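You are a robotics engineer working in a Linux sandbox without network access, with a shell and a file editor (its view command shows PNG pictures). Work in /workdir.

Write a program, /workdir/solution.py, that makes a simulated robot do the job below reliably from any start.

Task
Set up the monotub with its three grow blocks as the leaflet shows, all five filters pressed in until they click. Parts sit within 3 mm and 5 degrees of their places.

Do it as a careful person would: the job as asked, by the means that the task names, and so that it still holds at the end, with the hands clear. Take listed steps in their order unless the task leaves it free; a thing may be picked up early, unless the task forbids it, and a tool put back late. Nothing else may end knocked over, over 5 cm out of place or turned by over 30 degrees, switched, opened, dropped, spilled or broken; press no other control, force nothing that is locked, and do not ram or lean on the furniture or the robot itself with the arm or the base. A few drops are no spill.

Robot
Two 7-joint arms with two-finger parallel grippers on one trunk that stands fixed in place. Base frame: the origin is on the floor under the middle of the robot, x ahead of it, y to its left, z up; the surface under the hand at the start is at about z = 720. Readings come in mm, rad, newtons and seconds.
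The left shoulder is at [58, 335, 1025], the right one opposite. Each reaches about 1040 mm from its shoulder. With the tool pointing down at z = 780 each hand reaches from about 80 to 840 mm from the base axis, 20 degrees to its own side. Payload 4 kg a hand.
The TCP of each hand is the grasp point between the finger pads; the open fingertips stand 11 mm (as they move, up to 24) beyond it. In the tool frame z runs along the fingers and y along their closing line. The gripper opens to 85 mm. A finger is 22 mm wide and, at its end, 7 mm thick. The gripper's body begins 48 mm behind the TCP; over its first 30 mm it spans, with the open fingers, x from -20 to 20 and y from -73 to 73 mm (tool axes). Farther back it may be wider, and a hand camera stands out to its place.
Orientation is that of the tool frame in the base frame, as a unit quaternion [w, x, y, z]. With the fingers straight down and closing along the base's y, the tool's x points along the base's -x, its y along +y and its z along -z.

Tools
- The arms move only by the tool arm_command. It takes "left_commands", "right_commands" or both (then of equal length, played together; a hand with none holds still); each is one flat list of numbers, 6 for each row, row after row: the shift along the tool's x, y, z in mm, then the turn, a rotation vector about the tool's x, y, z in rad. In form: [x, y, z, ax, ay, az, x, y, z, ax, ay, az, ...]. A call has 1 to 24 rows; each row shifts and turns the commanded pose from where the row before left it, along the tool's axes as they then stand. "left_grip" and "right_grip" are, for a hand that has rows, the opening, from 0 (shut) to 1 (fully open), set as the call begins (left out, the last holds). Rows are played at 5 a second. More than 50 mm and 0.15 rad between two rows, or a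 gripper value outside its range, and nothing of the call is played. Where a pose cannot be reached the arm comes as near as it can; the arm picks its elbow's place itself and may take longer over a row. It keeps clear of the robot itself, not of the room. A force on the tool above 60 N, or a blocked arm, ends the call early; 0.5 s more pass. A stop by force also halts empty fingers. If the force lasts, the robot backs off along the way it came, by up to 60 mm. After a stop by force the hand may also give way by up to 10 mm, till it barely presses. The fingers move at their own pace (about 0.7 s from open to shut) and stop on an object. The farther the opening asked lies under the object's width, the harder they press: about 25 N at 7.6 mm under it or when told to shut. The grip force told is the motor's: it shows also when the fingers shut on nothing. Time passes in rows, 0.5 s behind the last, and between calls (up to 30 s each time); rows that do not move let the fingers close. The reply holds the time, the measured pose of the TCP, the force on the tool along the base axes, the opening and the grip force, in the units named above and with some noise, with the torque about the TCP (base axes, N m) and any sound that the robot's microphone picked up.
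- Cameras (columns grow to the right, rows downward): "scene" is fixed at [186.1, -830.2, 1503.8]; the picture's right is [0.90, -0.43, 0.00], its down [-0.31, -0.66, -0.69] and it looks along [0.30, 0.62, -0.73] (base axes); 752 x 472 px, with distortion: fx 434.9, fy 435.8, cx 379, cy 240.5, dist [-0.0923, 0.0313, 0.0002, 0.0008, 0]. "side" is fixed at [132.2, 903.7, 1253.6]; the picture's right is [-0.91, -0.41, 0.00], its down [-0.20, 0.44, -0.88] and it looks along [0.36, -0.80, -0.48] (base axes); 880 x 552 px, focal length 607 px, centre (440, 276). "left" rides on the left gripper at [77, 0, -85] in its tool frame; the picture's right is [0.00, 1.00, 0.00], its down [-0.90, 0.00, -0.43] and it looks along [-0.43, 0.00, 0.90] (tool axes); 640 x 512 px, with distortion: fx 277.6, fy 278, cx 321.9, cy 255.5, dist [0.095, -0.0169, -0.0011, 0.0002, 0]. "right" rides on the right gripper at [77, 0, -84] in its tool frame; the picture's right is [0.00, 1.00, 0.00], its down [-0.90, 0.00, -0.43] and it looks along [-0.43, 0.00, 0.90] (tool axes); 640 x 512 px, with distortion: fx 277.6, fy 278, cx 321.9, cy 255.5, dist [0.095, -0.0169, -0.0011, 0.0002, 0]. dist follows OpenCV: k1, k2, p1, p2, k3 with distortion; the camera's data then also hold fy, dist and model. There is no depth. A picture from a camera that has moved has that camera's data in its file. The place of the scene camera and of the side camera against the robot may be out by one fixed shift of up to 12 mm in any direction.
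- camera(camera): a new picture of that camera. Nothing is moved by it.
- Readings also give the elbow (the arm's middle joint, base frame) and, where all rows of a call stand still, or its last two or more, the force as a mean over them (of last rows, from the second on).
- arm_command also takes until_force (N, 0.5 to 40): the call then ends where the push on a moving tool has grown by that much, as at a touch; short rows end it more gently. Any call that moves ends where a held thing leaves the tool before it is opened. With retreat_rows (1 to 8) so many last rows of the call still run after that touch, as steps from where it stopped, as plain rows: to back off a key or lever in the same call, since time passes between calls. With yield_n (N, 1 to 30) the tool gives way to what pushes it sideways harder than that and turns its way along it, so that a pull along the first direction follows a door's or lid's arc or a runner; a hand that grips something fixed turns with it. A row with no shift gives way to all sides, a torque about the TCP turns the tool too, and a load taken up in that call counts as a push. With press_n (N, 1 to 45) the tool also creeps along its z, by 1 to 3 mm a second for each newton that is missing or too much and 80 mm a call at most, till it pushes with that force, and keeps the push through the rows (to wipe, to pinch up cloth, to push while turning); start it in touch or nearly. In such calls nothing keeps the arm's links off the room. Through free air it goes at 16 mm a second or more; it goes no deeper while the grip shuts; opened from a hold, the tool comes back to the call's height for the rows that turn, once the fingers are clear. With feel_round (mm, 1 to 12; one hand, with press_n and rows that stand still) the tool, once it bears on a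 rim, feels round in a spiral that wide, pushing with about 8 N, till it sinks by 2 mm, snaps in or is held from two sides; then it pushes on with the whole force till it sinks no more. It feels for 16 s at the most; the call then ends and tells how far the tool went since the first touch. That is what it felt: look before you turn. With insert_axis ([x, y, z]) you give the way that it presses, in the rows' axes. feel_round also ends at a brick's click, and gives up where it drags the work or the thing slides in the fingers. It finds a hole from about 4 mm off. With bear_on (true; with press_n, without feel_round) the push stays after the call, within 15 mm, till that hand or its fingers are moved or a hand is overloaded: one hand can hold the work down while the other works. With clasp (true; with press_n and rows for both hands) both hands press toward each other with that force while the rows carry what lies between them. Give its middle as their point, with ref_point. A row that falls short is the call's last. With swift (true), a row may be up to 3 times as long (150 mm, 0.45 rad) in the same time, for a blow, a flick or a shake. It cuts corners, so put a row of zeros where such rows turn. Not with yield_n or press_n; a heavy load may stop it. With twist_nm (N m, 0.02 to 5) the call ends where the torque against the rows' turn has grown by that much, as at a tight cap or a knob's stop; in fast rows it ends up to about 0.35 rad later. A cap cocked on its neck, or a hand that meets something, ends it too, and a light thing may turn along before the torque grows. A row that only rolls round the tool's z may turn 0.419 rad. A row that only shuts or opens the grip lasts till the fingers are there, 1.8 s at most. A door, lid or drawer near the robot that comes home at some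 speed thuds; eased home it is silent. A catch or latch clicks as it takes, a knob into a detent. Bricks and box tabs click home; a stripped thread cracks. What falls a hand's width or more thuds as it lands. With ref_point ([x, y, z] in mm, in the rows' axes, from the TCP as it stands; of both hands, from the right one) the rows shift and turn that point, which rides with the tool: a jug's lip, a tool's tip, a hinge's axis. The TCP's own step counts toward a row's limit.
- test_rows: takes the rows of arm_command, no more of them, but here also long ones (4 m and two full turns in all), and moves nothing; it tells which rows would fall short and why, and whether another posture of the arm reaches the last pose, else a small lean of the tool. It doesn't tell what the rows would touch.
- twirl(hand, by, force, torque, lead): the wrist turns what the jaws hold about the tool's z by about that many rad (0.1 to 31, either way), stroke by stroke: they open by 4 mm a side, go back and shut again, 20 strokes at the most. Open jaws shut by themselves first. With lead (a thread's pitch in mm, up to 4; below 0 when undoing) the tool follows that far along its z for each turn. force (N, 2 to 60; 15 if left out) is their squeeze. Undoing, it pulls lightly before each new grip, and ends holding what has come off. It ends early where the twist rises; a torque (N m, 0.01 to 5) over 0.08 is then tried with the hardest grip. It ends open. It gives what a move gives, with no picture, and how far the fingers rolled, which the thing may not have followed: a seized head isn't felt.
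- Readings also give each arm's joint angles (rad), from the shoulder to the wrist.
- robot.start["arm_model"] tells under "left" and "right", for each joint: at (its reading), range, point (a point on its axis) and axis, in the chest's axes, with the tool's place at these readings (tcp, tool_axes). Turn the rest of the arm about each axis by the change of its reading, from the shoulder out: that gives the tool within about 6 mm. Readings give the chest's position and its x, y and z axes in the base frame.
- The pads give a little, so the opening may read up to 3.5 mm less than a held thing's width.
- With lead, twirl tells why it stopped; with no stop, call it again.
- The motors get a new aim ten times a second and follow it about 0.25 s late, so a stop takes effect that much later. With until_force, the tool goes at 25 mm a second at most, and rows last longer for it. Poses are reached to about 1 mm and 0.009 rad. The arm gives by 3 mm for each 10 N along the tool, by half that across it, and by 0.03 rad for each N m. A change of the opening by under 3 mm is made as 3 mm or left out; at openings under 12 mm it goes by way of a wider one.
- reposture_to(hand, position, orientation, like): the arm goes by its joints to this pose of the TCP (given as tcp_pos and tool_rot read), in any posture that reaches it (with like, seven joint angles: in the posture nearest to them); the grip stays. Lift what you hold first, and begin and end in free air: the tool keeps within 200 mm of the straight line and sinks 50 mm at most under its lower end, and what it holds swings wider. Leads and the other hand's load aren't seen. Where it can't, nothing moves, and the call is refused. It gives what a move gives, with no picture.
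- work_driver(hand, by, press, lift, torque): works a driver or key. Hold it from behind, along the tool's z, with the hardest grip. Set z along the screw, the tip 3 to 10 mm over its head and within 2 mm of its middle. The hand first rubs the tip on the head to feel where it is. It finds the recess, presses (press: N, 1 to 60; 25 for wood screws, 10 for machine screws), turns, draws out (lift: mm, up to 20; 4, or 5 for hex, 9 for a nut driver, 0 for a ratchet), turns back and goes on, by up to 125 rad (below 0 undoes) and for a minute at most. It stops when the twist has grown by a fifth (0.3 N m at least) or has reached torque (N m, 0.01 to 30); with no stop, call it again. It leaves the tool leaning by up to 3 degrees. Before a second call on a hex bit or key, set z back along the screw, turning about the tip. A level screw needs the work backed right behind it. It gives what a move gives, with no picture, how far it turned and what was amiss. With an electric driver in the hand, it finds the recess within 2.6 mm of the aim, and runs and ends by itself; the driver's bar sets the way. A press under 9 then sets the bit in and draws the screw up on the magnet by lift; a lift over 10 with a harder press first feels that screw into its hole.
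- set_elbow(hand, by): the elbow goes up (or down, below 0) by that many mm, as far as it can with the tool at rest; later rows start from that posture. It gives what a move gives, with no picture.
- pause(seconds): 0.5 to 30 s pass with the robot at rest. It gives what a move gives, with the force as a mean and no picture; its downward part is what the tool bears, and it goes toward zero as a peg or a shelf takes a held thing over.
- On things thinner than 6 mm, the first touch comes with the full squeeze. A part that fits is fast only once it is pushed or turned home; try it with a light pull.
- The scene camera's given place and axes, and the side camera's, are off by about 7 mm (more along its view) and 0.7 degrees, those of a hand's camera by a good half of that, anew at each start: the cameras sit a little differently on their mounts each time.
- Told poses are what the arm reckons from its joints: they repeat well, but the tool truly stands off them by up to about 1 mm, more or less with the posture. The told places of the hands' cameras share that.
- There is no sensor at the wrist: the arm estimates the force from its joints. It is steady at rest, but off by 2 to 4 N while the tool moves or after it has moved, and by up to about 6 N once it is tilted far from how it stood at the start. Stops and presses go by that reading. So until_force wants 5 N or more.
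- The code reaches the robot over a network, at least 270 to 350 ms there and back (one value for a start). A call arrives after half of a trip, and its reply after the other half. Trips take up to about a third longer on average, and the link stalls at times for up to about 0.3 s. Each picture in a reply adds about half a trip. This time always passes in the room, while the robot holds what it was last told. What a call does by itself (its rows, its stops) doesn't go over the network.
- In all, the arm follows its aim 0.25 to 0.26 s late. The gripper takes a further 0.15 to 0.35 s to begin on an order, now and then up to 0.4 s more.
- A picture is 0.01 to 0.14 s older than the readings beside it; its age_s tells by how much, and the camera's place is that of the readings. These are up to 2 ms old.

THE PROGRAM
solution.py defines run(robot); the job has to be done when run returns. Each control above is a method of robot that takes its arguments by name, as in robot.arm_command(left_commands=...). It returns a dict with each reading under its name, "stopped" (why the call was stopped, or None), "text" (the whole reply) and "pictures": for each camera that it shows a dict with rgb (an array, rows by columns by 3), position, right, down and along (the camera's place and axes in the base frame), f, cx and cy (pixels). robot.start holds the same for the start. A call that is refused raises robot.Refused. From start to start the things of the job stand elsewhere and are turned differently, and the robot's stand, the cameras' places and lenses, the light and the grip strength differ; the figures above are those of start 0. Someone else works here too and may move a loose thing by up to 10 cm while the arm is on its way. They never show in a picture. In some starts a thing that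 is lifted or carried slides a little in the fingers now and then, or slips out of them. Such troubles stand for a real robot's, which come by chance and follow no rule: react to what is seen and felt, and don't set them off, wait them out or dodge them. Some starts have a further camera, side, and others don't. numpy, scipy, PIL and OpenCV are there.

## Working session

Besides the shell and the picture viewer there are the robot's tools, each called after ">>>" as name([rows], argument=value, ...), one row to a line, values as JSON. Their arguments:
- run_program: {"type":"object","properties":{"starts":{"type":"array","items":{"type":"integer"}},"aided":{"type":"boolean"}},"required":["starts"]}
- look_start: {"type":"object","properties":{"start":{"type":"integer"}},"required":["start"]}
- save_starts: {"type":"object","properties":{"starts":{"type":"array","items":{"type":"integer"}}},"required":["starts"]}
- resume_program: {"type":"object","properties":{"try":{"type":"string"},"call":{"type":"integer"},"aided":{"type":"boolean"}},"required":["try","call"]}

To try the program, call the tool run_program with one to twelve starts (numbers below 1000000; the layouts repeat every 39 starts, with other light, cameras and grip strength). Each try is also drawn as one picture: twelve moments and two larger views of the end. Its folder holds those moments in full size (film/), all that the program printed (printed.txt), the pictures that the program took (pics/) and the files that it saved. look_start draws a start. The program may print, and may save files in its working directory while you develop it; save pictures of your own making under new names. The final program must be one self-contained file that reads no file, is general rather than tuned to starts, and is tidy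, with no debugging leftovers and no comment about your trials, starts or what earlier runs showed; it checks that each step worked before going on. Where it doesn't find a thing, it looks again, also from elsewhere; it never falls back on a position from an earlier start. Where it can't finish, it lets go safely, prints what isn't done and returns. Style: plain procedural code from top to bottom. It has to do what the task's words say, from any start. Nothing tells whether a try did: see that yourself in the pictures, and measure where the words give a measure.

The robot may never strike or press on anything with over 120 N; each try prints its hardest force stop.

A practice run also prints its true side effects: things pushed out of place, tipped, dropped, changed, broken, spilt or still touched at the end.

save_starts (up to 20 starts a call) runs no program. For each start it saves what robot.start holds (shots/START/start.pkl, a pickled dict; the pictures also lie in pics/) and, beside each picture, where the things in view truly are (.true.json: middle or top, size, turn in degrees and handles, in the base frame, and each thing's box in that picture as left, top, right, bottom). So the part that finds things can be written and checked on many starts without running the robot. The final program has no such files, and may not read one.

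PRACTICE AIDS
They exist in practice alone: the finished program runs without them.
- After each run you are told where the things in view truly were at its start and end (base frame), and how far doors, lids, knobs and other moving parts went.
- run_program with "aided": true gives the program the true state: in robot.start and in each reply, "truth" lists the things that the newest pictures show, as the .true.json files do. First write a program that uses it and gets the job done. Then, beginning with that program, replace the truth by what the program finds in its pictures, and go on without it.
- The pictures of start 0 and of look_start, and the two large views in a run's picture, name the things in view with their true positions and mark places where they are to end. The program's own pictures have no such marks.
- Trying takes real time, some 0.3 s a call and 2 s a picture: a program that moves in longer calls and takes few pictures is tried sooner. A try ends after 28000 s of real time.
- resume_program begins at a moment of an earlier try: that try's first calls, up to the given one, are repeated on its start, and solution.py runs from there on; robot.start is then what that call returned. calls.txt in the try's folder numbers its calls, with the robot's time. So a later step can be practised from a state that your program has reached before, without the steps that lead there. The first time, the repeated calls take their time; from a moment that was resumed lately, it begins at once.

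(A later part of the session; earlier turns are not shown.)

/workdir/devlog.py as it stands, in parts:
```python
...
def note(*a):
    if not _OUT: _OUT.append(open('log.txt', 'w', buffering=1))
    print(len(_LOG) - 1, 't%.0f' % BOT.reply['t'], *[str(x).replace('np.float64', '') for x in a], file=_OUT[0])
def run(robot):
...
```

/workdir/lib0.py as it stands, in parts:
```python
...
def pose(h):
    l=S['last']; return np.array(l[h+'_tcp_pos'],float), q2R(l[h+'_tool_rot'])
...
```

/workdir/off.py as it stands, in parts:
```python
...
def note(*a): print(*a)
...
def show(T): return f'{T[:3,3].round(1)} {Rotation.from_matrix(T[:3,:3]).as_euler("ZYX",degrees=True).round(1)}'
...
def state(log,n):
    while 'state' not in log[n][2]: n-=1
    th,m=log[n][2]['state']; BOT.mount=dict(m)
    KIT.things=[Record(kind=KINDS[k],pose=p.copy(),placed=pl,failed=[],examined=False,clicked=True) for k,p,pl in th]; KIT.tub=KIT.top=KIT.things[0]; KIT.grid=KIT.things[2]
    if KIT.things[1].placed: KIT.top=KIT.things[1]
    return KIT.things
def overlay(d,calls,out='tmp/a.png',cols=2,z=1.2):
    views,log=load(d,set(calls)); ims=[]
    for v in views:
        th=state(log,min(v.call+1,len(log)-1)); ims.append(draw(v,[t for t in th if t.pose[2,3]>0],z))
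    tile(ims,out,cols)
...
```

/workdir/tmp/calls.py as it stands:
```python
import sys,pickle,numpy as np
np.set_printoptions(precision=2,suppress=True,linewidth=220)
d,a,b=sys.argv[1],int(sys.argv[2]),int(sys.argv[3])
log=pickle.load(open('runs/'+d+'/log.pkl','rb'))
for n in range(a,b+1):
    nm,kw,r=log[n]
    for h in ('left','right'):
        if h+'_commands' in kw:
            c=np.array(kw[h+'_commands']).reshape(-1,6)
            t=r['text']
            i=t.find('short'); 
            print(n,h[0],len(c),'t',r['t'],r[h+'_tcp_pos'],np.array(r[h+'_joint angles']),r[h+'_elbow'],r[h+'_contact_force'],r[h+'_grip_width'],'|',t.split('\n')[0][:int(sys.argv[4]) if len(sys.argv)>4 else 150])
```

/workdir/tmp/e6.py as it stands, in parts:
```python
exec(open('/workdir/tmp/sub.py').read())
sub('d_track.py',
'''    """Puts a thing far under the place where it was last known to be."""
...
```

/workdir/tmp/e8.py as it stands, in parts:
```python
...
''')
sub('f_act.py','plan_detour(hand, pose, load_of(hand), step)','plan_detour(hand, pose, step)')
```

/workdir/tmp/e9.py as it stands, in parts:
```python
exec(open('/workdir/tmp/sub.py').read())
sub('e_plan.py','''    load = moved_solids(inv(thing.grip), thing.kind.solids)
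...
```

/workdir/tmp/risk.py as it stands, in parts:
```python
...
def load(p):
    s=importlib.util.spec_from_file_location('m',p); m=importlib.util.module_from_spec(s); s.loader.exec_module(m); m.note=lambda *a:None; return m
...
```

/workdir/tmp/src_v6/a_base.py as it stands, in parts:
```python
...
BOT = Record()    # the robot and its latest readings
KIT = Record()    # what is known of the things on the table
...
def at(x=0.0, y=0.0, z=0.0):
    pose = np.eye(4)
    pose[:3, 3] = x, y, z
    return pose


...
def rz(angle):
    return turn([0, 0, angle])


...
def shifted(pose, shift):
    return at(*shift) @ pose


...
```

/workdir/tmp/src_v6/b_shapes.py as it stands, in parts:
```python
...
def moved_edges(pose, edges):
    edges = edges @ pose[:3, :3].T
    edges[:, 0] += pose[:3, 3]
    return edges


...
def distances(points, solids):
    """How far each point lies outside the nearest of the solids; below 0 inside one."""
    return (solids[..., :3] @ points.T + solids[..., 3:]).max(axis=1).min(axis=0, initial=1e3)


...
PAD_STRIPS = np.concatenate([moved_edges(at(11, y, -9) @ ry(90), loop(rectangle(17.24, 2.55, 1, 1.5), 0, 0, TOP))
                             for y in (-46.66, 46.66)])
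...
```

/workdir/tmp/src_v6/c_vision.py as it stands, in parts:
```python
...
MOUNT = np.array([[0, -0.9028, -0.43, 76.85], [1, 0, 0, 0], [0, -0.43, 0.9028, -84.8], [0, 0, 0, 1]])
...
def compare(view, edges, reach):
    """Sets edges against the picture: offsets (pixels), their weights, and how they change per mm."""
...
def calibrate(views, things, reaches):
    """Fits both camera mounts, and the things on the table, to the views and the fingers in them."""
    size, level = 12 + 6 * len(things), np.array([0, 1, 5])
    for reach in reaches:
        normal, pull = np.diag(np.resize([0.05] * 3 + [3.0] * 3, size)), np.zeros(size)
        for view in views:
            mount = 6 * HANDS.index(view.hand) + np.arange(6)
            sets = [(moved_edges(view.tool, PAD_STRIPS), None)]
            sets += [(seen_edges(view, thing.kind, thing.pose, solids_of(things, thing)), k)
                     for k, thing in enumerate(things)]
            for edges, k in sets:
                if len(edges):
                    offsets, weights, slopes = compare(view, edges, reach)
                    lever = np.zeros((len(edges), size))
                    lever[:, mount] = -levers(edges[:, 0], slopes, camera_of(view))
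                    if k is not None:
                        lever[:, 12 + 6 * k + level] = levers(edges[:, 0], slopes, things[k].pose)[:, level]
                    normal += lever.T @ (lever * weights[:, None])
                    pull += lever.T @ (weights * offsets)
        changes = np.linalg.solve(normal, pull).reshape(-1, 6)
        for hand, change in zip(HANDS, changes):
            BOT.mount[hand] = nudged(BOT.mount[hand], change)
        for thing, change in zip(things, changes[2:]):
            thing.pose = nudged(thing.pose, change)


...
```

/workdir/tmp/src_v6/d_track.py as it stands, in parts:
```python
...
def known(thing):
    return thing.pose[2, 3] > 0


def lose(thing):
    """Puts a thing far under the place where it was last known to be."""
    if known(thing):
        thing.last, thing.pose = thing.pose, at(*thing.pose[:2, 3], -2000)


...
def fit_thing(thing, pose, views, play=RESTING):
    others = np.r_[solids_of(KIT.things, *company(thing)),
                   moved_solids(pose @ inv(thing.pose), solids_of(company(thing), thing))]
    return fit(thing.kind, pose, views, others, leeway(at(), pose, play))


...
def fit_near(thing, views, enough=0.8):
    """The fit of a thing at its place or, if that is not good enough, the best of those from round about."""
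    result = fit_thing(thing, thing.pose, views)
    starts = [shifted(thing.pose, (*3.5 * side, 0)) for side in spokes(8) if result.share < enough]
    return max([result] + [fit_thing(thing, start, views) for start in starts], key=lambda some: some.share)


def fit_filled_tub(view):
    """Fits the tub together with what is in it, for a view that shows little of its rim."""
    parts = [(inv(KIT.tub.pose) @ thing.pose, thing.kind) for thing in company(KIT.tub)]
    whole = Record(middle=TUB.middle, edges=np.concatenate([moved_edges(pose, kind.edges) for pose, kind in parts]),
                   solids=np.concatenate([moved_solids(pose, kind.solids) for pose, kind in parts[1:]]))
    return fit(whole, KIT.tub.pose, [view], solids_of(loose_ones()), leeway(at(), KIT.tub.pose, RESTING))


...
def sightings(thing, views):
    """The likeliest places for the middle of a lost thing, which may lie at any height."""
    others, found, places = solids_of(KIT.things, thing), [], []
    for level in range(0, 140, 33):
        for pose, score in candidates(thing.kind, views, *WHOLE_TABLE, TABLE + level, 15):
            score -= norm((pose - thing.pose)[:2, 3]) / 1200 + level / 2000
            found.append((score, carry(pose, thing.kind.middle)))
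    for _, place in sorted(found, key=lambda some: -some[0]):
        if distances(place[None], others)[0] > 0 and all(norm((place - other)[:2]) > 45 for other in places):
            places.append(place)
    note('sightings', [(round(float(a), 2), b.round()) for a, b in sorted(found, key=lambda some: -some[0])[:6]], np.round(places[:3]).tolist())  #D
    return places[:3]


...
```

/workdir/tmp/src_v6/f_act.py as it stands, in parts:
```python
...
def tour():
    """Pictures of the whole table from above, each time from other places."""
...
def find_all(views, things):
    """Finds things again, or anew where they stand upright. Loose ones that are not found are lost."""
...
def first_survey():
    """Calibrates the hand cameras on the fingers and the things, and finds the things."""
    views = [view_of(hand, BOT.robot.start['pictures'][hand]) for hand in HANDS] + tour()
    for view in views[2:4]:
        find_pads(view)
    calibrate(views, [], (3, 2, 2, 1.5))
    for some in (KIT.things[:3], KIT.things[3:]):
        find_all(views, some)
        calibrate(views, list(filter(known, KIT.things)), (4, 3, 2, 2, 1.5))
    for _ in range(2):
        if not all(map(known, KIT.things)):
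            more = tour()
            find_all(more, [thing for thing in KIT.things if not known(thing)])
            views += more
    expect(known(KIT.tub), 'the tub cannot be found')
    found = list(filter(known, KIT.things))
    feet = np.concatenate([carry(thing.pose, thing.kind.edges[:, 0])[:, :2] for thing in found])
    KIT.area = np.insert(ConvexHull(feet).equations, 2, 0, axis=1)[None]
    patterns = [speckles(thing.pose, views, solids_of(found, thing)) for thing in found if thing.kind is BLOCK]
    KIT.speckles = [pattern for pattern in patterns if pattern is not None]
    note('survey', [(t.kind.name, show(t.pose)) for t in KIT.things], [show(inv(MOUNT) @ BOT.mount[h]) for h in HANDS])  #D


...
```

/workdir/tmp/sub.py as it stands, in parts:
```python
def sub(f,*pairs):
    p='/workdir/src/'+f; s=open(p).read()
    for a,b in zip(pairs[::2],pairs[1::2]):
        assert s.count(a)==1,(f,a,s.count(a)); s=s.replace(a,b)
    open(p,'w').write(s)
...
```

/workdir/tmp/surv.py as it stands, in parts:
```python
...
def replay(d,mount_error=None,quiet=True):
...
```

```bash
cd /workdir; export OPENBLAS_NUM_THREADS=1; cat > tmp/c1.py <<'E'
import sys; sys.path.insert(0,'tmp')
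from surv import *
d=sys.argv[1]
cal=off.calibrate
def traced(views,things,reaches):
    print('before',show(inv(MOUNT)@BOT.mount['left']),show(inv(MOUNT)@BOT.mount['right']))
    cal(views,things,reaches); print(' after',len(things),show(inv(MOUNT)@BOT.mount['left']),show(inv(MOUNT)@BOT.mount['right']))
    traced.views=views
off.calibrate=traced
out,n,dt,views=replay(d)
V=traced.views
th=[t for t,o in zip(KIT.things,out) if o[2]<20]
for k in range(4):
    traced(V,th,(8,6,4,3,2,1.5)); print([round(off.fit_thing(t,t.pose,V).share,2) for t in th])
for v in V:
    o,w,_=compare(v,moved_edges(v.tool,PAD_STRIPS),2); print(v.hand,round(w.mean(),2),round(np.sqrt((w*o*o).sum()/w.sum()),2),end='; ')
E
python3 tmp/c1.py runs/029_start217 | sed 's/np.float64//g'
```

```text
before [-4.5  1.5  7.4] [0. 0. 0.] [ 0.  -2.5  8.8] [0. 0. 0.]
 after 0 [-2.1  0.1  9. ] [ 0.5 -1.  -1.3] [-1.6 -2.3  8.2] [-0.2  0.3 -0.2]
before [-2.1  0.1  9. ] [ 0.5 -1.  -1.3] [-1.6 -2.3  8.2] [-0.2  0.3 -0.2]
 after 3 [-2.3  0.9  8.5] [ 0.6 -0.9 -1.1] [-1.4 -2.3  8.2] [-0.1  0.2 -0.2]
before [-2.3  0.9  8.5] [ 0.6 -0.9 -1.1] [-1.4 -2.3  8.2] [-0.1  0.2 -0.2]
 after 14 [-2.6  1.6  7.8] [ 0.6 -0.7 -0.8] [-1.4 -2.4  8.2] [-0.1  0.2 -0.2]
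before [-2.6  1.6  7.8] [ 0.6 -0.7 -0.8] [-1.4 -2.4  8.2] [-0.1  0.2 -0.2]
 after 12 [-4.   3.1  6.5] [ 0.3 -0.1 -0.2] [-1.4 -2.4  8.2] [-0.1  0.2 -0.2]
[(0.79), (0.85), (0.77), (0.9), (0.92), (0.88), (0.88), (0.82), (0.68), (0.92), (0.72), (0.78)]
before [-4.   3.1  6.5] [ 0.3 -0.1 -0.2] [-1.4 -2.4  8.2] [-0.1  0.2 -0.2]
 after 12 [-4.2  3.3  6.1] [ 0.3 -0.1 -0.2] [-1.4 -2.4  8.2] [-0.1  0.3 -0.2]
[(0.79), (0.86), (0.76), (0.93), (0.9), (0.89), (0.9), (0.85), (0.67), (0.92), (0.72), (0.8)]
before [-4.2  3.3  6.1] [ 0.3 -0.1 -0.2] [-1.4 -2.4  8.2] [-0.1  0.3 -0.2]
 after 12 [-4.2  3.3  6.1] [ 0.3 -0.1 -0.2] [-1.4 -2.4  8.2] [-0.1  0.3 -0.2]
[(0.79), (0.86), (0.76), (0.93), (0.91), (0.89), (0.9), (0.85), (0.66), (0.91), (0.72), (0.81)]
before [-4.2  3.3  6.1] [ 0.3 -0.1 -0.2] [-1.4 -2.4  8.2] [-0.1  0.3 -0.2]
 after 12 [-4.2  3.3  6.1] [ 0.3 -0.1 -0.2] [-1.4 -2.4  8.2] [-0.1  0.3 -0.2]
[(0.8), (0.86), (0.76), (0.93), (0.91), (0.89), (0.9), (0.85), (0.67), (0.92), (0.71), (0.81)]
left 0.92 0.17; right 0.92 0.18; left 0.92 0.17; right 0.89 0.21; left 0.93 0.16; right 0.92 0.18; left 0.94 0.15; right 0.92 0.18; 
```

```bash
cd /workdir; export OPENBLAS_NUM_THREADS=1; cat > tmp/e10.py <<'E'
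exec(open('/workdir/tmp/sub.py').read())
sub('c_vision.py',
'''    """Fits both camera mounts, and the things on the table, to the views and the fingers in them."""
''','''    """Fits both camera mounts, and the things on the table, to the views and the fingers in them.

    The fingers alone are too near to tell a camera's turn from its shift, so without things it is only shifted.
    """
''',
'''np.diag(np.resize([0.05] * 3 + [3.0] * 3, size)), np.zeros(size)''',
'''np.diag(np.resize([0.05] * 3 + [3.0 if things else 1e6] * 3, size)), np.zeros(size)''')
sub('f_act.py',
'''    calibrate(views, [], (3, 2, 2, 1.5))
    for some in (KIT.things[:3], KIT.things[3:]):
        find_all(views, some)
        calibrate(views, list(filter(known, KIT.things)), (4, 3, 2, 2, 1.5))
    for _ in range(2):
        if not all(map(known, KIT.things)):
            more = tour()
            find_all(more, [thing for thing in KIT.things if not known(thing)])
            views += more
''','''    calibrate(views, [], (3, 2, 2))
    for some in (KIT.things[:3], KIT.things[3:]):
        find_all(views, some)
        calibrate(views, list(filter(known, KIT.things)), (7, 5, 4, 3, 2, 2, 1.5))
    for _ in range(2):
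        unsure = [thing for thing in KIT.things if fit_thing(thing, thing.pose, views).share < thing.kind.sure - 0.03]
        note('UNSURE', [thing.kind.name for thing in unsure])  #D
        if not unsure:
            break
        views += tour()
        for thing in unsure:
            lose(thing)
        find_all(views, unsure)
''')
sub('d_track.py',
'''            score -= norm((pose - thing.pose)[:2, 3]) / 1200 + level / 2000
''','''            outside = max(distances(pose[None, :3, 3], KIT.area)[0], 0)
            score -= norm((pose - thing.pose)[:2, 3]) / 1200 + level / 2000 + outside / 300
''')
E
python3 tmp/e10.py; ./build.sh; sleep 420; wc -l tmp/surv0.txt
```

```text
2025 solution.py
50 tmp/surv0.txt
```

```bash
cd /workdir; awk '($1>=255 && $1<=300)' runs/029_start219/log.txt | cut -c1-190 | grep -v "tumble\|speckles\|locate\|CONTENT\|trim\|search\|sightings" | head -14; echo; awk '($1>=320 && $1<=372)' runs/029_start213/log.txt | cut -c1-170 | grep -E "take|put|UNFLIP|REFUSED|stopped|aside"; python3 - <<'E'
import pickle
log=pickle.load(open('runs/029_start213/log.pkl','rb'))
print(log[331][1],log[331][2])
E
```

```text
258 t545 pressed 22  [array([-34.2,   2.7,  -0.2]), array([31.9, -4.1, -2.8])]
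277 t579 in hand vent filter (-4.3 0.1 0.4 | 0.5 5.2 0.7) 0.82 53
277 t579 SETBACK the vent filter cannot be put in its place as it is held
277 t579 aside (460.0 -120.0 720.0 | 0.0 0.0 90.0) [90. -6. -1.] 13.3
279 t588 in hand vent filter (-0.2 0.1 0.3 | 0.5 0.1 -0.0) 0.86 53

328 t720 UNFLIP right [ 2.54 -0.54  2.65  2.36  0.03  0.43  2.03]
331 t725 REFUSED
335 t739 put vent filter [-105.   15.    0.] 1.0
344 t762 stopped stopped in row 10 (right hand): the force on the tool changed by as much as was asked; the {'right': ('(389.6 -186.4 827.9 | 179.8 -14.8 75.1)', array([-
367 t798 UNFLIP right [ 2.33 -0.48  2.    2.26  0.4   0.56  0.72]
372 t814 take lid right [-183.   -0.    0.] 13.3 40
{'hand': 'right', 'position': [380.0, -500.0, 1080.0], 'like': [0, 0.4, 0, 1.5, 0, 1.3, 0], 'orientation': [-3.749399456654644e-33, 1.0, -6.123233995736766e-17, -6.123233995736766e-17]} {'refused': 'it found no way there; nothing moved', 'pictures': {}}
```

```bash
cd /workdir; awk '($1>=205 && $1<=262)' runs/029_start219/log.txt | cut -c1-210 | grep -v "tumble\|speckles\|CONTENT\|search\|sightings" | head -22;  python3 tmp/calls.py 029_start219 232 258 0 | awk '{print $1,$2,$3,$6,$7,$8,$(NF-4),$(NF-3),$(NF-2),$(NF-1)}' | awk 'NR<6 || NR%6<2'; python3 - <<'E'
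import pickle
log=pickle.load(open('runs/029_start219/log.pkl','rb'))
for i in (230,232,234,236,240,246,252,258):
    print(i,[(t['name'][:4],t['centre'],t['yaw'],t.get('tilt')) for t in log[i][2].get('truth') or [] if t['name']=='monotub' or (t['name']=='vent filter' and t['centre'][2]>780)])
E
```

```text
214 t462 locate tub (0.4 0.7 0.0 | 0.0 0.0 -0.4) 0.81 147
214 t462 SITS vent filter (0.8 0.1 0.3 | 0.3 0.3 0.3) 0.95 70
214 t462 take vent filter left [96. -0. -0.] 11.5 52
217 t475 locate vent filter (0.4 -0.7 -0.0 | -0.0 -0.0 0.4) 0.85 53
219 t478 locate vent filter (-0.4 0.1 0.0 | 0.0 0.0 0.3) 0.84 53
221 t481 locate vent filter (-0.0 0.1 -0.0 | 0.0 -0.0 -0.2) 0.81 53
222 t484 width 36.7
224 t486 in hand vent filter (-0.7 -0.3 0.7 | -0.5 0.3 0.1) 0.84 53
226 t490 locate tub (-0.1 0.0 -0.0 | 0.0 -0.0 0.5) 0.53 199
226 t490 in hand vent filter (0.2 -0.0 -0.2 | -0.4 0.3 -0.3) 0.86 53
226 t490 put vent filter [178.  -1.  -1.] 6.0
228 t498 locate tub (1.2 -1.6 -0.0 | -0.0 -0.0 -0.1) 0.69 226
231 t504 locate tub (-1.6 -4.0 0.0 | -0.0 0.0 -0.1) 0.43 197
231 t504 in hand vent filter (-0.1 -0.0 0.1 | -0.2 0.2 -0.1) 0.84 53
235 t515 stopped stopped in row 9 (left hand): the force on the tool changed by as much as was asked; the c {'left': ('(392.6 87.3 827.2 | -178.8 0.8 -2.3)', array([-0.7,  0.8, -1.6]))}
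235 t515 again (8.7 0.7 0.5 | -0.1 -0.1 -0.1) [-0.7  0.8 -1.6]
236 t518 stopped stopped in row 7 (left hand): the force on the tool changed by as much as was asked; the c {'left': ('(393.1 87.5 826.6 | -178.8 0.9 -2.5)', array([-1.7,  1.4, -0.8]))}
236 t518 entered (8.2 0.5 -0.1 | -0.1 -0.2 -0.3) [-1.7  1.4 -0.8]
258 t545 pressed 22  [array([-34.2,   2.7,  -0.2]), array([31.9, -4.1, -2.8])]
232 l 3 [372.8, 88.3, 886.8] [-1.3, 1.7, -2.9] 36.7
233 l 17 [383.8, 88.3, 826.8] [-1.6, 0.2, -1.8] 36.7
234 l 2 [383.8, 88.3, 827.1] [-1.5, 0.2, -1.8] 36.7
235 l 12 [392.6, 87.3, 827.2] [-0.7, 0.8, -1.6] 36.7
236 l 9 [393.1, 87.5, 826.6] [-1.7, 1.4, -0.8] 36.7
237 l 2 [393.2, 87.6, 826.6] [-3.9, 1.0, -0.5] 36.7
237 r 2 [716.1, 26.1, 860.9] [2.4, -0.9, -0.9] 2.7
240 l 2 [393.2, 87.5, 826.1] [-8.8, 1.8, -0.7] 36.7
240 r 2 [715.6, 24.6, 860.8] [9.1, 1.3, -1.7] 2.7
243 l 2 [393.3, 87.8, 825.8] [-14.9, 2.3, 1.4] 36.7
243 r 2 [715.5, 23.0, 860.7] [12.9, 0.0, -1.2] 3.2
246 l 2 [393.9, 88.2, 824.8] [-18.8, 1.8, 0.9] 36.7
246 r 2 [715.3, 20.4, 860.7] [17.5, -1.9, -1.4] 3.2
249 l 2 [394.7, 88.4, 824.0] [-23.9, 3.0, 2.1] 36.7
249 r 2 [714.7, 18.4, 861.1] [21.4, -2.5, -0.4] 3.2
252 l 2 [395.4, 88.2, 823.2] [-28.6, 2.8, 1.5] 36.7
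252 r 2 [714.2, 16.2, 862.9] [25.2, -3.4, -4.0] 3.2
255 l 2 [396.6, 88.7, 822.4] [-32.0, 2.9, 0.8] 37.2
255 r 2 [714.0, 14.1, 864.4] [28.6, -4.3, -3.6] 3.2
258 l 2 [398.3, 88.5, 821.6] [-34.2, 2.7, -0.2] 37.2
258 r 2 [712.7, 12.4, 866.7] [31.9, -4.1, -2.8] 3.2
230 [('mono', [571.0, 44.0, 785.0], 178.0, 0), ('vent', [362.0, 98.0, 873.0], 53.0, 89), ('vent', [731.0, 83.0, 812.0], 88.0, 90), ('vent', [728.0, -7.0, 812.0], 88.0, 90)]
232 [('mono', [571.0, 44.0, 785.0], 178.0, 0), ('vent', [386.0, 87.0, 872.0], 11.0, 89), ('vent', [731.0, 83.0, 812.0], 88.0, 90), ('vent', [728.0, -7.0, 812.0], 88.0, 90)]
234 [('mono', [572.0, 44.0, 785.0], 178.0, 0), ('vent', [397.0, 87.0, 813.0], -9.0, 89), ('vent', [731.0, 83.0, 812.0], 88.0, 90), ('vent', [728.0, -7.0, 812.0], 88.0, 90)]
236 [('mono', [573.0, 43.0, 785.0], 178.0, 0), ('vent', [406.0, 87.0, 812.0], -12.0, 89), ('vent', [733.0, 83.0, 812.0], 88.0, 90), ('vent', [729.0, -7.0, 812.0], 88.0, 90)]
240 [('mono', [573.0, 42.0, 785.0], 178.0, 0), ('vent', [406.0, 87.0, 811.0], -11.0, 89), ('vent', [733.0, 81.0, 812.0], 88.0, 90), ('vent', [729.0, -9.0, 812.0], 88.0, 90)]
246 [('mono', [573.0, 40.0, 785.0], 177.0, 0), ('vent', [407.0, 87.0, 810.0], -19.0, 88), ('vent', [733.0, 77.0, 812.0], 87.0, 90), ('vent', [728.0, -13.0, 812.0], 87.0, 90)]
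252 [('mono', [573.0, 38.0, 786.0], 176.0, 0), ('vent', [408.0, 87.0, 809.0], -104.0, 90), ('vent', [734.0, 72.0, 814.0], 86.0, 90), ('vent', [727.0, -18.0, 814.0], 86.0, 90)]
258 [('mono', [573.0, 36.0, 788.0], 175.0, 1), ('vent', [408.0, 88.0, 807.0], -145.0, 92), ('vent', [734.0, 68.0, 818.0], 86.0, 89), ('vent', [726.0, -22.0, 818.0], 84.0, 89)]
```

```bash
cd /workdir; export OPENBLAS_NUM_THREADS=1; python3 - <<'E'
from off import *
overlay('runs/029_start219',[231],cols=1,z=1.4)
E
grep -h -B2 " entered " runs/02[4789]*/log.txt | grep "locate tub" | awk '{print $(NF-1)}' | sort -n | awk '{a[NR]=$1} END{print NR,a[1],a[2],a[3],a[4],a[5],a[10],a[int(NR/2)]}'; grep -h " entered " runs/02[4789]*/log.txt | awk '{print substr($4,2)}' | sort -n | tail -12 | tr '\n' ' '; grep -h " pressed " runs/02[4789]*/log.txt | awk '{print $4}' | sort -n | uniq -c | tr '\n' ';'
```

```text
76 0.57 0.57 0.57 0.57 0.58 0.6 0.66
2.6 2.6 3.1 5.0 5.5 6.7 6.9 7.0 7.1 7.3 8.0 8.2       6 7;     30 8;     53 9;     46 10;     41 11;     15 12;      6 13;      3 14;      4 15;      3 16;      1 17;      2 22;
```

View /workdir/tmp/a.png

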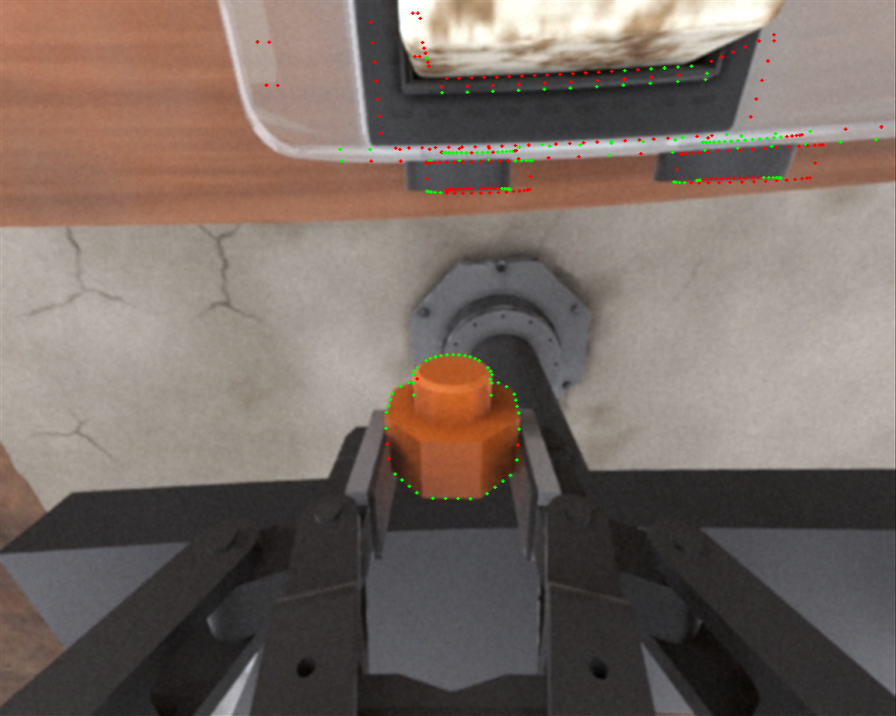

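```bash
cd /workdir; export OPENBLAS_NUM_THREADS=1; wc -l tmp/surv0.txt; python3 - <<'E'
import off
from off import *
views,log=load('runs/029_start219',{226,228,231})
for v in views:
    state(log,v.call); print(v.call,'prior',show(KIT.tub.pose),[ (t['centre'],t['yaw']) for t in log[v.call][2]['truth'] if t['name']=='monotub'])
    r=fit_thing(KIT.tub,KIT.tub.pose,[v]); print('  plain',show(r.pose),round(r.share,2),r.count)
    r=fit_near(KIT.tub,[v]); print('  near',show(r.pose),round(r.share,2))
    r=fit_filled_tub(v); print('  filled',show(r.pose),round(r.share,2),r.count); r=fit_thing(KIT.tub,r.pose,[v]); print('  then',show(r.pose),round(r.share,2))
    r=fit_thing(KIT.tub,at(571,44,720)@rz(178-180*(KIT.tub.pose[0,0]>0)),[v]); print('  from truth',show(r.pose),round(r.share,2))
E
```

```text
53 tmp/surv0.txt
226 prior [571.   44.7 720. ] [-2.3 -0.   0. ] [([571.0, 44.0, 785.0], 178.0)]
  plain [570.9  45.4 720. ] [-1.7 -0.   0. ] 0.52 199
  near [570.9  44.8 720. ] [-1.7 -0.   0. ] 0.53
  filled [570.9  45.3 720. ] [-1.7 -0.   0. ] 0.58 302
  then [570.9  44.9 720. ] [-1.7 -0.   0. ] 0.52
  from truth [570.9  44.8 720. ] [-1.7 -0.   0. ] 0.53
228 prior [570.9  44.8 720. ] [-1.7 -0.   0. ] [([571.0, 44.0, 785.0], 178.0)]
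  plain [571.5  43.1 720. ] [-1.7 -0.   0. ] 0.67 217
  near [572.   43.1 720. ] [-1.8 -0.   0. ] 0.69
  filled [571.3  43.2 720. ] [-1.8 -0.   0. ] 0.76 598
  then [571.6  43.1 720. ] [-1.7 -0.   0. ] 0.69
  from truth [571.5  43.1 720. ] [-1.7 -0.  -0. ] 0.66
231 prior [571.8  43.1 720. ] [-1.8 -0.   0. ] [([571.0, 44.0, 785.0], 178.0)]
  plain [570.9  44.7 720. ] [-1.8 -0.   0. ] 0.41 206
  near [570.   39.1 720. ] [-1.9 -0.   0. ] 0.43
  filled [571.1  45.2 720. ] [-1.6 -0.   0. ] 0.52 302
  then [570.9  45.  720. ] [-1.7 -0.   0. ] 0.39
  from truth [570.6  44.  720. ] [-2.1  0.   0. ] 0.37
```

```bash
cd /workdir && ls && wc -l src/*.py && cat tmp/surv0.txt | head -90 && ps aux | grep surv | head
```

```text
__pycache__
ba.py
build.sh
devlog.py
dv.py
lib0.py
m1.py
m2.py
m3.py
m4.py
meas.py
off.py
pics
runs
shots
solution.py
src
start0
tmp
  230 src/a_base.py
  272 src/b_shapes.py
  296 src/c_vision.py
  179 src/d_track.py
  357 src/e_plan.py
  640 src/f_act.py
 1974 total
024_start0 tours 1 cpu 34 big 0.80 0.92 0.65 blocks 0.92 0.83 0.85 small 0.64 worst 2.3 rot 0.5 0.3
021_start1 tours 1 cpu 34 big 0.74 0.92 0.77 blocks 0.92 0.89 0.89 small 0.83 worst 1.4 rot 0.8 0.3
021_start2 tours 1 cpu 35 big 0.85 0.89 0.80 blocks 0.83 0.87 0.85 small 0.72 worst 2.2 rot 0.6 0.4
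022_start3 tours 1 cpu 37 big 0.88 0.94 0.62 blocks 0.91 0.92 0.84 small 0.83 worst 1.5 rot 0.4 0.7
026_start4 tours 1 cpu 34 big 0.88 0.88 0.77 blocks 0.95 0.91 0.91 small 0.66 worst 3.0 rot 0.3 0.3
022_start5 tours 1 cpu 34 big 0.93 0.96 0.75 blocks 0.92 0.91 0.90 small 0.79 worst 2.7 rot 0.7 0.2
022_start6 tours 1 cpu 34 big 0.86 0.90 0.75 blocks 0.92 0.84 0.91 small 0.68 worst 1.5 rot 0.4 0.4
024_start7 tours 1 cpu 32 big 0.91 0.94 0.73 blocks 0.93 0.90 0.87 small 0.67 worst 3.8 rot 0.4 0.3
022_start8 tours 1 cpu 35 big 0.77 0.91 0.65 blocks 0.86 0.93 0.91 small 0.76 worst 1.9 rot 0.8 0.9
022_start9 tours 1 cpu 37 big 0.81 0.89 0.74 blocks 0.93 0.94 0.86 small 0.67 worst 1.0 rot 0.7 0.4
021_start10 tours 1 cpu 36 big 0.81 0.94 0.77 blocks 0.92 0.90 0.88 small 0.71 worst 1.1 rot 0.6 0.3
025_start11 tours 1 cpu 36 big 0.84 0.93 0.78 blocks 0.88 0.93 0.90 small 0.77 worst 1.1 rot 0.5 0.3
021_start12 tours 1 cpu 36 big 0.89 0.92 0.84 blocks 0.94 0.95 0.89 small 0.79 worst 1.1 rot 0.5 0.3
023_start13 tours 1 cpu 36 big 0.89 0.91 0.77 blocks 0.96 0.89 0.94 small 0.81 worst 1.0 rot 0.7 0.4
024_start14 tours 1 cpu 36 big 0.87 0.85 0.71 blocks 0.93 0.90 0.91 small 0.55 worst 1.6 rot 0.1 0.4
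021_start15 tours 1 cpu 35 big 0.78 0.85 0.76 blocks 0.94 0.89 0.90 small 0.64 worst 1.5 rot 0.3 0.7
024_start16 tours 1 cpu 32 big 0.86 0.89 0.66 blocks 0.89 0.87 0.86 small 0.76 worst 1.6 rot 0.6 0.6
025_start17 tours 1 cpu 36 big 0.91 0.88 0.72 blocks 0.92 0.94 0.93 small 0.72 worst 1.6 rot 0.3 0.2
021_start18 tours 1 cpu 35 big 0.85 0.89 0.69 blocks 0.93 0.86 0.86 small 0.69 worst 1.6 rot 0.4 0.6
026_start19 tours 1 cpu 36 big 0.89 0.82 0.82 blocks 0.96 0.94 0.93 small 0.52 worst 1.3 rot 0.4 0.1
026_start20 tours 1 cpu 35 big 0.87 0.88 0.83 blocks 0.91 0.81 0.87 small 0.74 worst 1.8 rot 0.2 0.4
026_start21 tours 1 cpu 36 big 0.86 0.88 0.60 blocks 0.93 0.91 0.87 small 0.81 worst 1.5 rot 0.6 0.5
024_start22 tours 1 cpu 36 big 0.85 0.93 0.67 blocks 0.94 0.93 0.94 small 0.69 worst 1.4 rot 0.3 0.5
025_start23 tours 1 cpu 37 big 0.85 0.90 0.81 blocks 0.91 0.83 0.90 small 0.56 worst 0.7 rot 0.1 0.6
023_start24 tours 1 cpu 36 big 0.92 0.89 0.84 blocks 0.98 0.89 0.78 small 0.80 worst 1.4 rot 0.7 0.3
025_start25 tours 1 cpu 37 big 0.85 0.87 0.66 blocks 0.94 0.94 0.87 small 0.66 worst 1.0 rot 0.5 0.3
023_start26 tours 1 cpu 35 big 0.84 0.90 0.73 blocks 0.94 0.82 0.94 small 0.72 worst 2.2 rot 0.6 0.3
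026_start27 tours 1 cpu 36 big 0.89 0.90 0.80 blocks 0.95 0.92 0.92 small 0.77 worst 1.0 rot 0.5 0.3
021_start28 tours 1 cpu 39 big 0.88 0.82 0.71 blocks 0.92 0.95 0.81 small 0.71 worst 2.3 rot 0.3 0.4
023_start29 tours 1 cpu 39 big 0.85 0.94 0.77 blocks 0.94 0.93 0.93 small 0.75 worst 1.8 rot 0.3 0.4
023_start30 tours 1 cpu 37 big 0.87 0.87 0.68 blocks 0.92 0.93 0.87 small 0.64 worst 1.2 rot 0.3 0.7
026_start31 tours 1 cpu 39 big 0.88 0.91 0.85 blocks 0.96 0.90 0.92 small 0.81 worst 1.7 rot 0.2 0.5
023_start32 tours 1 cpu 38 big 0.91 0.88 0.78 blocks 0.93 0.94 0.87 small 0.79 worst 1.3 rot 0.3 0.4
026_start33 tours 1 cpu 39 big 0.93 0.92 0.77 blocks 0.95 0.96 0.94 small 0.76 worst 1.7 rot 0.3 0.2
025_start34 tours 1 cpu 38 big 0.78 0.84 0.64 blocks 0.92 0.90 0.76 small 0.54 worst 1.9 rot 0.6 0.4
024_start35 tours 1 cpu 36 big 0.82 0.91 0.69 blocks 0.91 0.86 0.86 small 0.77 worst 1.5 rot 0.3 0.2
021_start36 tours 1 cpu 38 big 0.86 0.89 0.71 blocks 0.93 0.91 0.92 small 0.83 worst 2.0 rot 0.8 0.1
023_start37 tours 1 cpu 38 big 0.90 0.91 0.76 blocks 0.93 0.90 0.92 small 0.88 worst 2.3 rot 0.2 0.2
026_start38 tours 1 cpu 40 big 0.82 0.86 0.73 blocks 0.97 0.97 0.89 small 0.66 worst 1.5 rot 0.6 0.8
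027_start81 tours 1 cpu 40 big 0.79 0.90 0.60 blocks 0.93 0.88 0.79 small 0.60 worst 1.7 rot 0.5 0.1
027_start83 tours 1 cpu 37 big 0.88 0.89 0.75 blocks 0.95 0.89 0.94 small 0.56 worst 1.1 rot 0.2 0.4
027_start84 tours 1 cpu 37 big 0.91 0.91 0.81 blocks 0.94 0.91 0.91 small 0.80 worst 1.8 rot 0.2 0.4
027_start86 tours 1 cpu 35 big 0.92 0.96 0.80 blocks 0.94 0.92 0.94 small 0.73 worst 1.7 rot 0.4 0.2
027_start87 tours 1 cpu 38 big 0.81 0.90 0.59 blocks 0.91 0.77 0.90 small 0.73 worst 1.9 rot 0.4 0.1
027_start101 tours 1 cpu 37 big 0.85 0.92 0.58 blocks 0.92 0.87 0.77 small 0.67 worst 1.2 rot 0.4 0.5
027_start103 tours 1 cpu 39 big 0.82 0.92 0.69 blocks 0.88 0.91 0.88 small 0.62 worst 2.8 rot 0.6 0.4
027_start105 tours 1 cpu 38 big 0.83 0.90 0.73 blocks 0.93 0.90 0.85 small 0.70 worst 2.0 rot 0.8 0.3
027_start109 tours 1 cpu 40 big 0.85 0.91 0.75 blocks 0.93 0.88 0.87 small 0.74 worst 1.0 rot 0.5 0.4
027_start111 tours 1 cpu 39 big 0.81 0.89 0.63 blocks 0.93 0.93 0.87 small 0.70 worst 2.0 rot 0.5 0.3
027_start112 tours 1 cpu 40 big 0.77 0.88 0.64 blocks 0.91 0.93 0.72 small 0.72 worst 1.7 rot 0.1 0.4
028_start195 tours 3 cpu 45 big 0.85 0.89 0.66 blocks 0.91 0.82 0.83 small 0.00 worst 999.0 rot 0.4 0.5
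028_start196 tours 1 cpu 38 big 0.78 0.93 0.79 blocks 0.94 0.91 0.91 small 0.73 worst 1.3 rot 0.3 0.5
028_start197 tours 1 cpu 37 big 0.93 0.91 0.75 blocks 0.87 0.91 0.87 small 0.86 worst 1.4 rot 0.6 0.2
028_start199 tours 1 cpu 34 big 0.89 0.96 0.83 blocks 0.92 0.93 0.91 small 0.78 worst 1.4 rot 0.4 0.5
agent    10247  0.0  0.0   4320  2648 ?        S    02:45   0:00 grep surv
```

```bash
cd /workdir && cat src/d_track.py
```

```text
# ---------------------------------------------------------------- keeping track of the things
# A thing has a kind and a pose. It counts as placed once it belongs to the tub and moves with it.
# The play of a fit is given along and about three axes: those of the base, or of the tool for GRIPPED.

WHOLE_TABLE = (620, -40), (400, 820)    # its middle, and how far it reaches from there
RESTING = [10, 10, 0.01, 0.005, 0.005, 10]
FLOATING = [10, 10, 3, 0.005, 0.005, 10]
PERCHED = [5, 5, 2, 2, 2, 5]
FALLEN = [5, 5, 5, 5, 5, 5]
GRIPPED = [5, 0.5, 5, 1.5, 8, 1.5]


def known(thing):
    return thing.pose[2, 3] > 0


def lose(thing):
    """Puts a thing far under the place where it was last known to be."""
    if known(thing):
        thing.last, thing.pose = thing.pose, at(*thing.pose[:2, 3], -2000)


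def loose_ones(*kinds):
    """The things that are not yet placed; with kinds, those of them that are known and of these kinds."""
    loose = [thing for thing in KIT.things if not thing.placed]
    return [thing for thing in loose if known(thing) and any(thing.kind is kind for kind in kinds)] if kinds else loose


def company(thing):
    """The things that move as one with a thing."""
    return [other for other in KIT.things if other.placed] if thing.placed else [thing]


def fit_thing(thing, pose, views, play=RESTING):
    others = np.r_[solids_of(KIT.things, *company(thing)),
                   moved_solids(pose @ inv(thing.pose), solids_of(company(thing), thing))]
    return fit(thing.kind, pose, views, others, leeway(at(), pose, play))


def search(thing, views, middle, half):
    """The best fit of a thing that stands upright in an area, away from the others of its kind, or None."""
    level = thing.pose[2, 3] if thing.placed and thing is not KIT.tub else TABLE
    twins = [carry(other.pose, other.kind.middle) for other in KIT.things
             if other.kind is thing.kind and other is not thing]
    best = None
    for pose, score in candidates(thing.kind, views, middle, half, level, 3 + len(twins)):
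        if score < 0.2 or any(norm(carry(pose, thing.kind.middle) - twin) < 30 for twin in twins):
            continue
        step = {VENT.name: 30, LID.name: 180}.get(thing.kind.name, 360)
        for yaw in range(0, 360, step):
            result = fit_thing(thing, pose @ rz(yaw), views)
            result.merit = result.share + score
            if result.merit > (best.merit if best else 0.8) and result.share > 0.35:
                best = result
    note('search', thing.kind.name, best and (show(best.pose), round(best.share, 2), round(best.merit, 2), best.count))  #D
    return best


def likest(kind, pose, other):
    """Of the poses in which a part looks as it does at a pose, the most upright and nearest to another."""
    return min((pose @ like for like in kind.likenesses), key=lambda new: 100 * tilt_of(new) + apart(new, other)[1])


def settle(thing, pose):
    """Gives a thing a new pose, and takes its company along."""
    change = likest(thing.kind, pose, thing.pose) @ inv(thing.pose)
    for other in company(thing):
        other.pose = change @ other.pose


def trim(thing, view):
    """Corrects the height of a camera on its mount by a big thing under it, whose own height is known."""
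    result = fit_thing(thing, thing.pose, [view], FLOATING)
    if result.share > 0.72 and result.count > 150 and view.tool[2, 3] < 1000 and camera_of(view)[2, 2] < -0.72:
        error = np.clip((result.pose - thing.pose)[2, 3], -1.6, 1.6)
        note('trim', view.hand, round(error, 2), round(result.share, 2), result.count)  #D
        BOT.mount[view.hand] = inv(view.tool) @ raised(camera_of(view), -error / 2)


def fit_near(thing, views, enough=0.8):
    """The fit of a thing at its place or, if that is not good enough, the best of those from round about."""
    result = fit_thing(thing, thing.pose, views)
    starts = [shifted(thing.pose, (*3.5 * side, 0)) for side in spokes(8) if result.share < enough]
    return max([result] + [fit_thing(thing, start, views) for start in starts], key=lambda some: some.share)


def fit_filled_tub(view):
    """Fits the tub together with what is in it, for a view that shows little of its rim."""
    parts = [(inv(KIT.tub.pose) @ thing.pose, thing.kind) for thing in company(KIT.tub)]
    whole = Record(middle=TUB.middle, edges=np.concatenate([moved_edges(pose, kind.edges) for pose, kind in parts]),
                   solids=np.concatenate([moved_solids(pose, kind.solids) for pose, kind in parts[1:]]))
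    return fit(whole, KIT.tub.pose, [view], solids_of(loose_ones()), leeway(at(), KIT.tub.pose, RESTING))


def measure_contents(view):
    """Measures anew where the grid and the blocks are that have been placed in the tub."""
    for thing in company(KIT.tub):
        if thing.kind is GRID or thing.kind is BLOCK:
            thing.pose = fit_near(thing, [view], 0.9).pose
            note('CONTENT', thing.kind.name, show(inv(KIT.tub.pose) @ thing.pose))  #D


def locate(thing, views):
    """Finds a thing again at or near its place. Returns the share of its edges that bear it out, 0 if too few."""
    result = fit_near(thing, views)
    note('locate', thing.kind.name, show(inv(thing.pose) @ result.pose), round(result.share, 2), result.count)  #D
    if result.share < thing.kind.sure + 0.05 and tilt_of(thing.pose) < 5:
        other = search(thing, views, thing.pose[:2, 3], (130, 130))
        if other and other.share > result.share:
            result = other
    if result.share < 0.4:
        return 0
    settle(thing, result.pose)
    if thing is KIT.top and len(views) == 1:
        trim(thing, views[0])
        settle(thing, fit_thing(thing, thing.pose, views).pose)
    return result.share


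def find_in_hand(thing, view):
    """Finds how a held thing sits in the fingers, where it may have slid or swung. Tells whether it did."""
    def attempt(pose, *reaches):
        return fit(thing.kind, pose, [view], solids_of([]), leeway(view.tool, pose, GRIPPED), *reaches)
    result = attempt(view.tool @ inv(thing.grip))
    if result.share < thing.kind.sure + 0.03:
        slides = [at(x, 0, z) @ about((0, 0, 10), ry(angle))
                  for x, z, angle in product((-6, 0, 6), (0, 6, 12), range(-40, 41, 8))]
        rough = [attempt(view.tool @ slide @ inv(thing.grip), (5, 3, 2)) for slide in slides]
        rough.sort(key=lambda some: -some.share)
        slid = max((attempt(some.pose) for some in rough[:5]), key=lambda some: some.share)
        result = slid if slid.share > result.share + 0.1 else result
    note('in hand', thing.kind.name, show(inv(view.tool) @ result.pose @ thing.grip), round(result.share, 2), result.count)  #D
    if result.share < thing.kind.sure - 0.15:
        return False
    thing.pose, thing.grip = result.pose, inv(result.pose) @ view.tool
    return True


def sightings(thing, views):
    """The likeliest places for the middle of a lost thing, which may lie at any height."""
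    others, found, places = solids_of(KIT.things, thing), [], []
    for level in range(0, 140, 33):
        for pose, score in candidates(thing.kind, views, *WHOLE_TABLE, TABLE + level, 15):
            outside = max(distances(pose[None, :3, 3], KIT.area)[0], 0)
            score -= norm((pose - thing.pose)[:2, 3]) / 1200 + level / 2000 + outside / 300
            found.append((score, carry(pose, thing.kind.middle)))
    for _, place in sorted(found, key=lambda some: -some[0]):
        if distances(place[None], others)[0] > 0 and all(norm((place - other)[:2]) > 45 for other in places):
            places.append(place)
    note('sightings', [(round(float(a), 2), b.round()) for a, b in sorted(found, key=lambda some: -some[0])[:6]], np.round(places[:3]).tolist())  #D
    return places[:3]


def fit_fallen(thing, views, place):
    """The best fit, in any attitude, of a thing near a place. A block's top is told by its speckles."""
    others, fits, starts = solids_of(KIT.things, thing), [], list(tumbles(thing.kind, views, place))
    if norm(carry(thing.last, thing.kind.middle) - place) < 45:
        starts.append((thing.last, max(score for _, score in starts)))
    for (pose, score), yaw in product(starts, (0, 180) if thing.kind is LID else (0,)):
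        result = fit_thing(thing, pose @ rz(yaw), views, FALLEN)
        result.merit = result.share + score / 2
        if distances(carry(result.pose, thing.kind.middle[None]), others)[0] > 0:
            fits.append(result)
        note('tumble', show(result.pose), round(result.share, 2), round(float(score), 2))  #D
    fallen = max(fits, key=lambda result: result.merit, default=None)
    upright = search(thing, views, place[:2], (60, 60))
    best = max(filter(None, (fallen, upright)), key=lambda result: result.share, default=None)
    if best and thing.kind is BLOCK:
        fits = [fit_thing(thing, best.pose @ about(BLOCK.middle, ry(roll) @ rz(yaw)), views, FALLEN)
                for roll, yaw in product(range(0, 360, 90), (0, 180))]
        for result in fits:
            pattern = speckles(result.pose, views, others)
            match = 0.35 if pattern is None else max([0] + [pattern @ other for other in KIT.speckles])
            result.merit = result.share + match / 2
            note('speckles', show(result.pose), round(result.share, 2), pattern is not None and (np.array(KIT.speckles) @ pattern).round(2))  #D
        best = max(fits, key=lambda result: result.merit - tilt_of(result.pose) / 1e4)
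    return best
```

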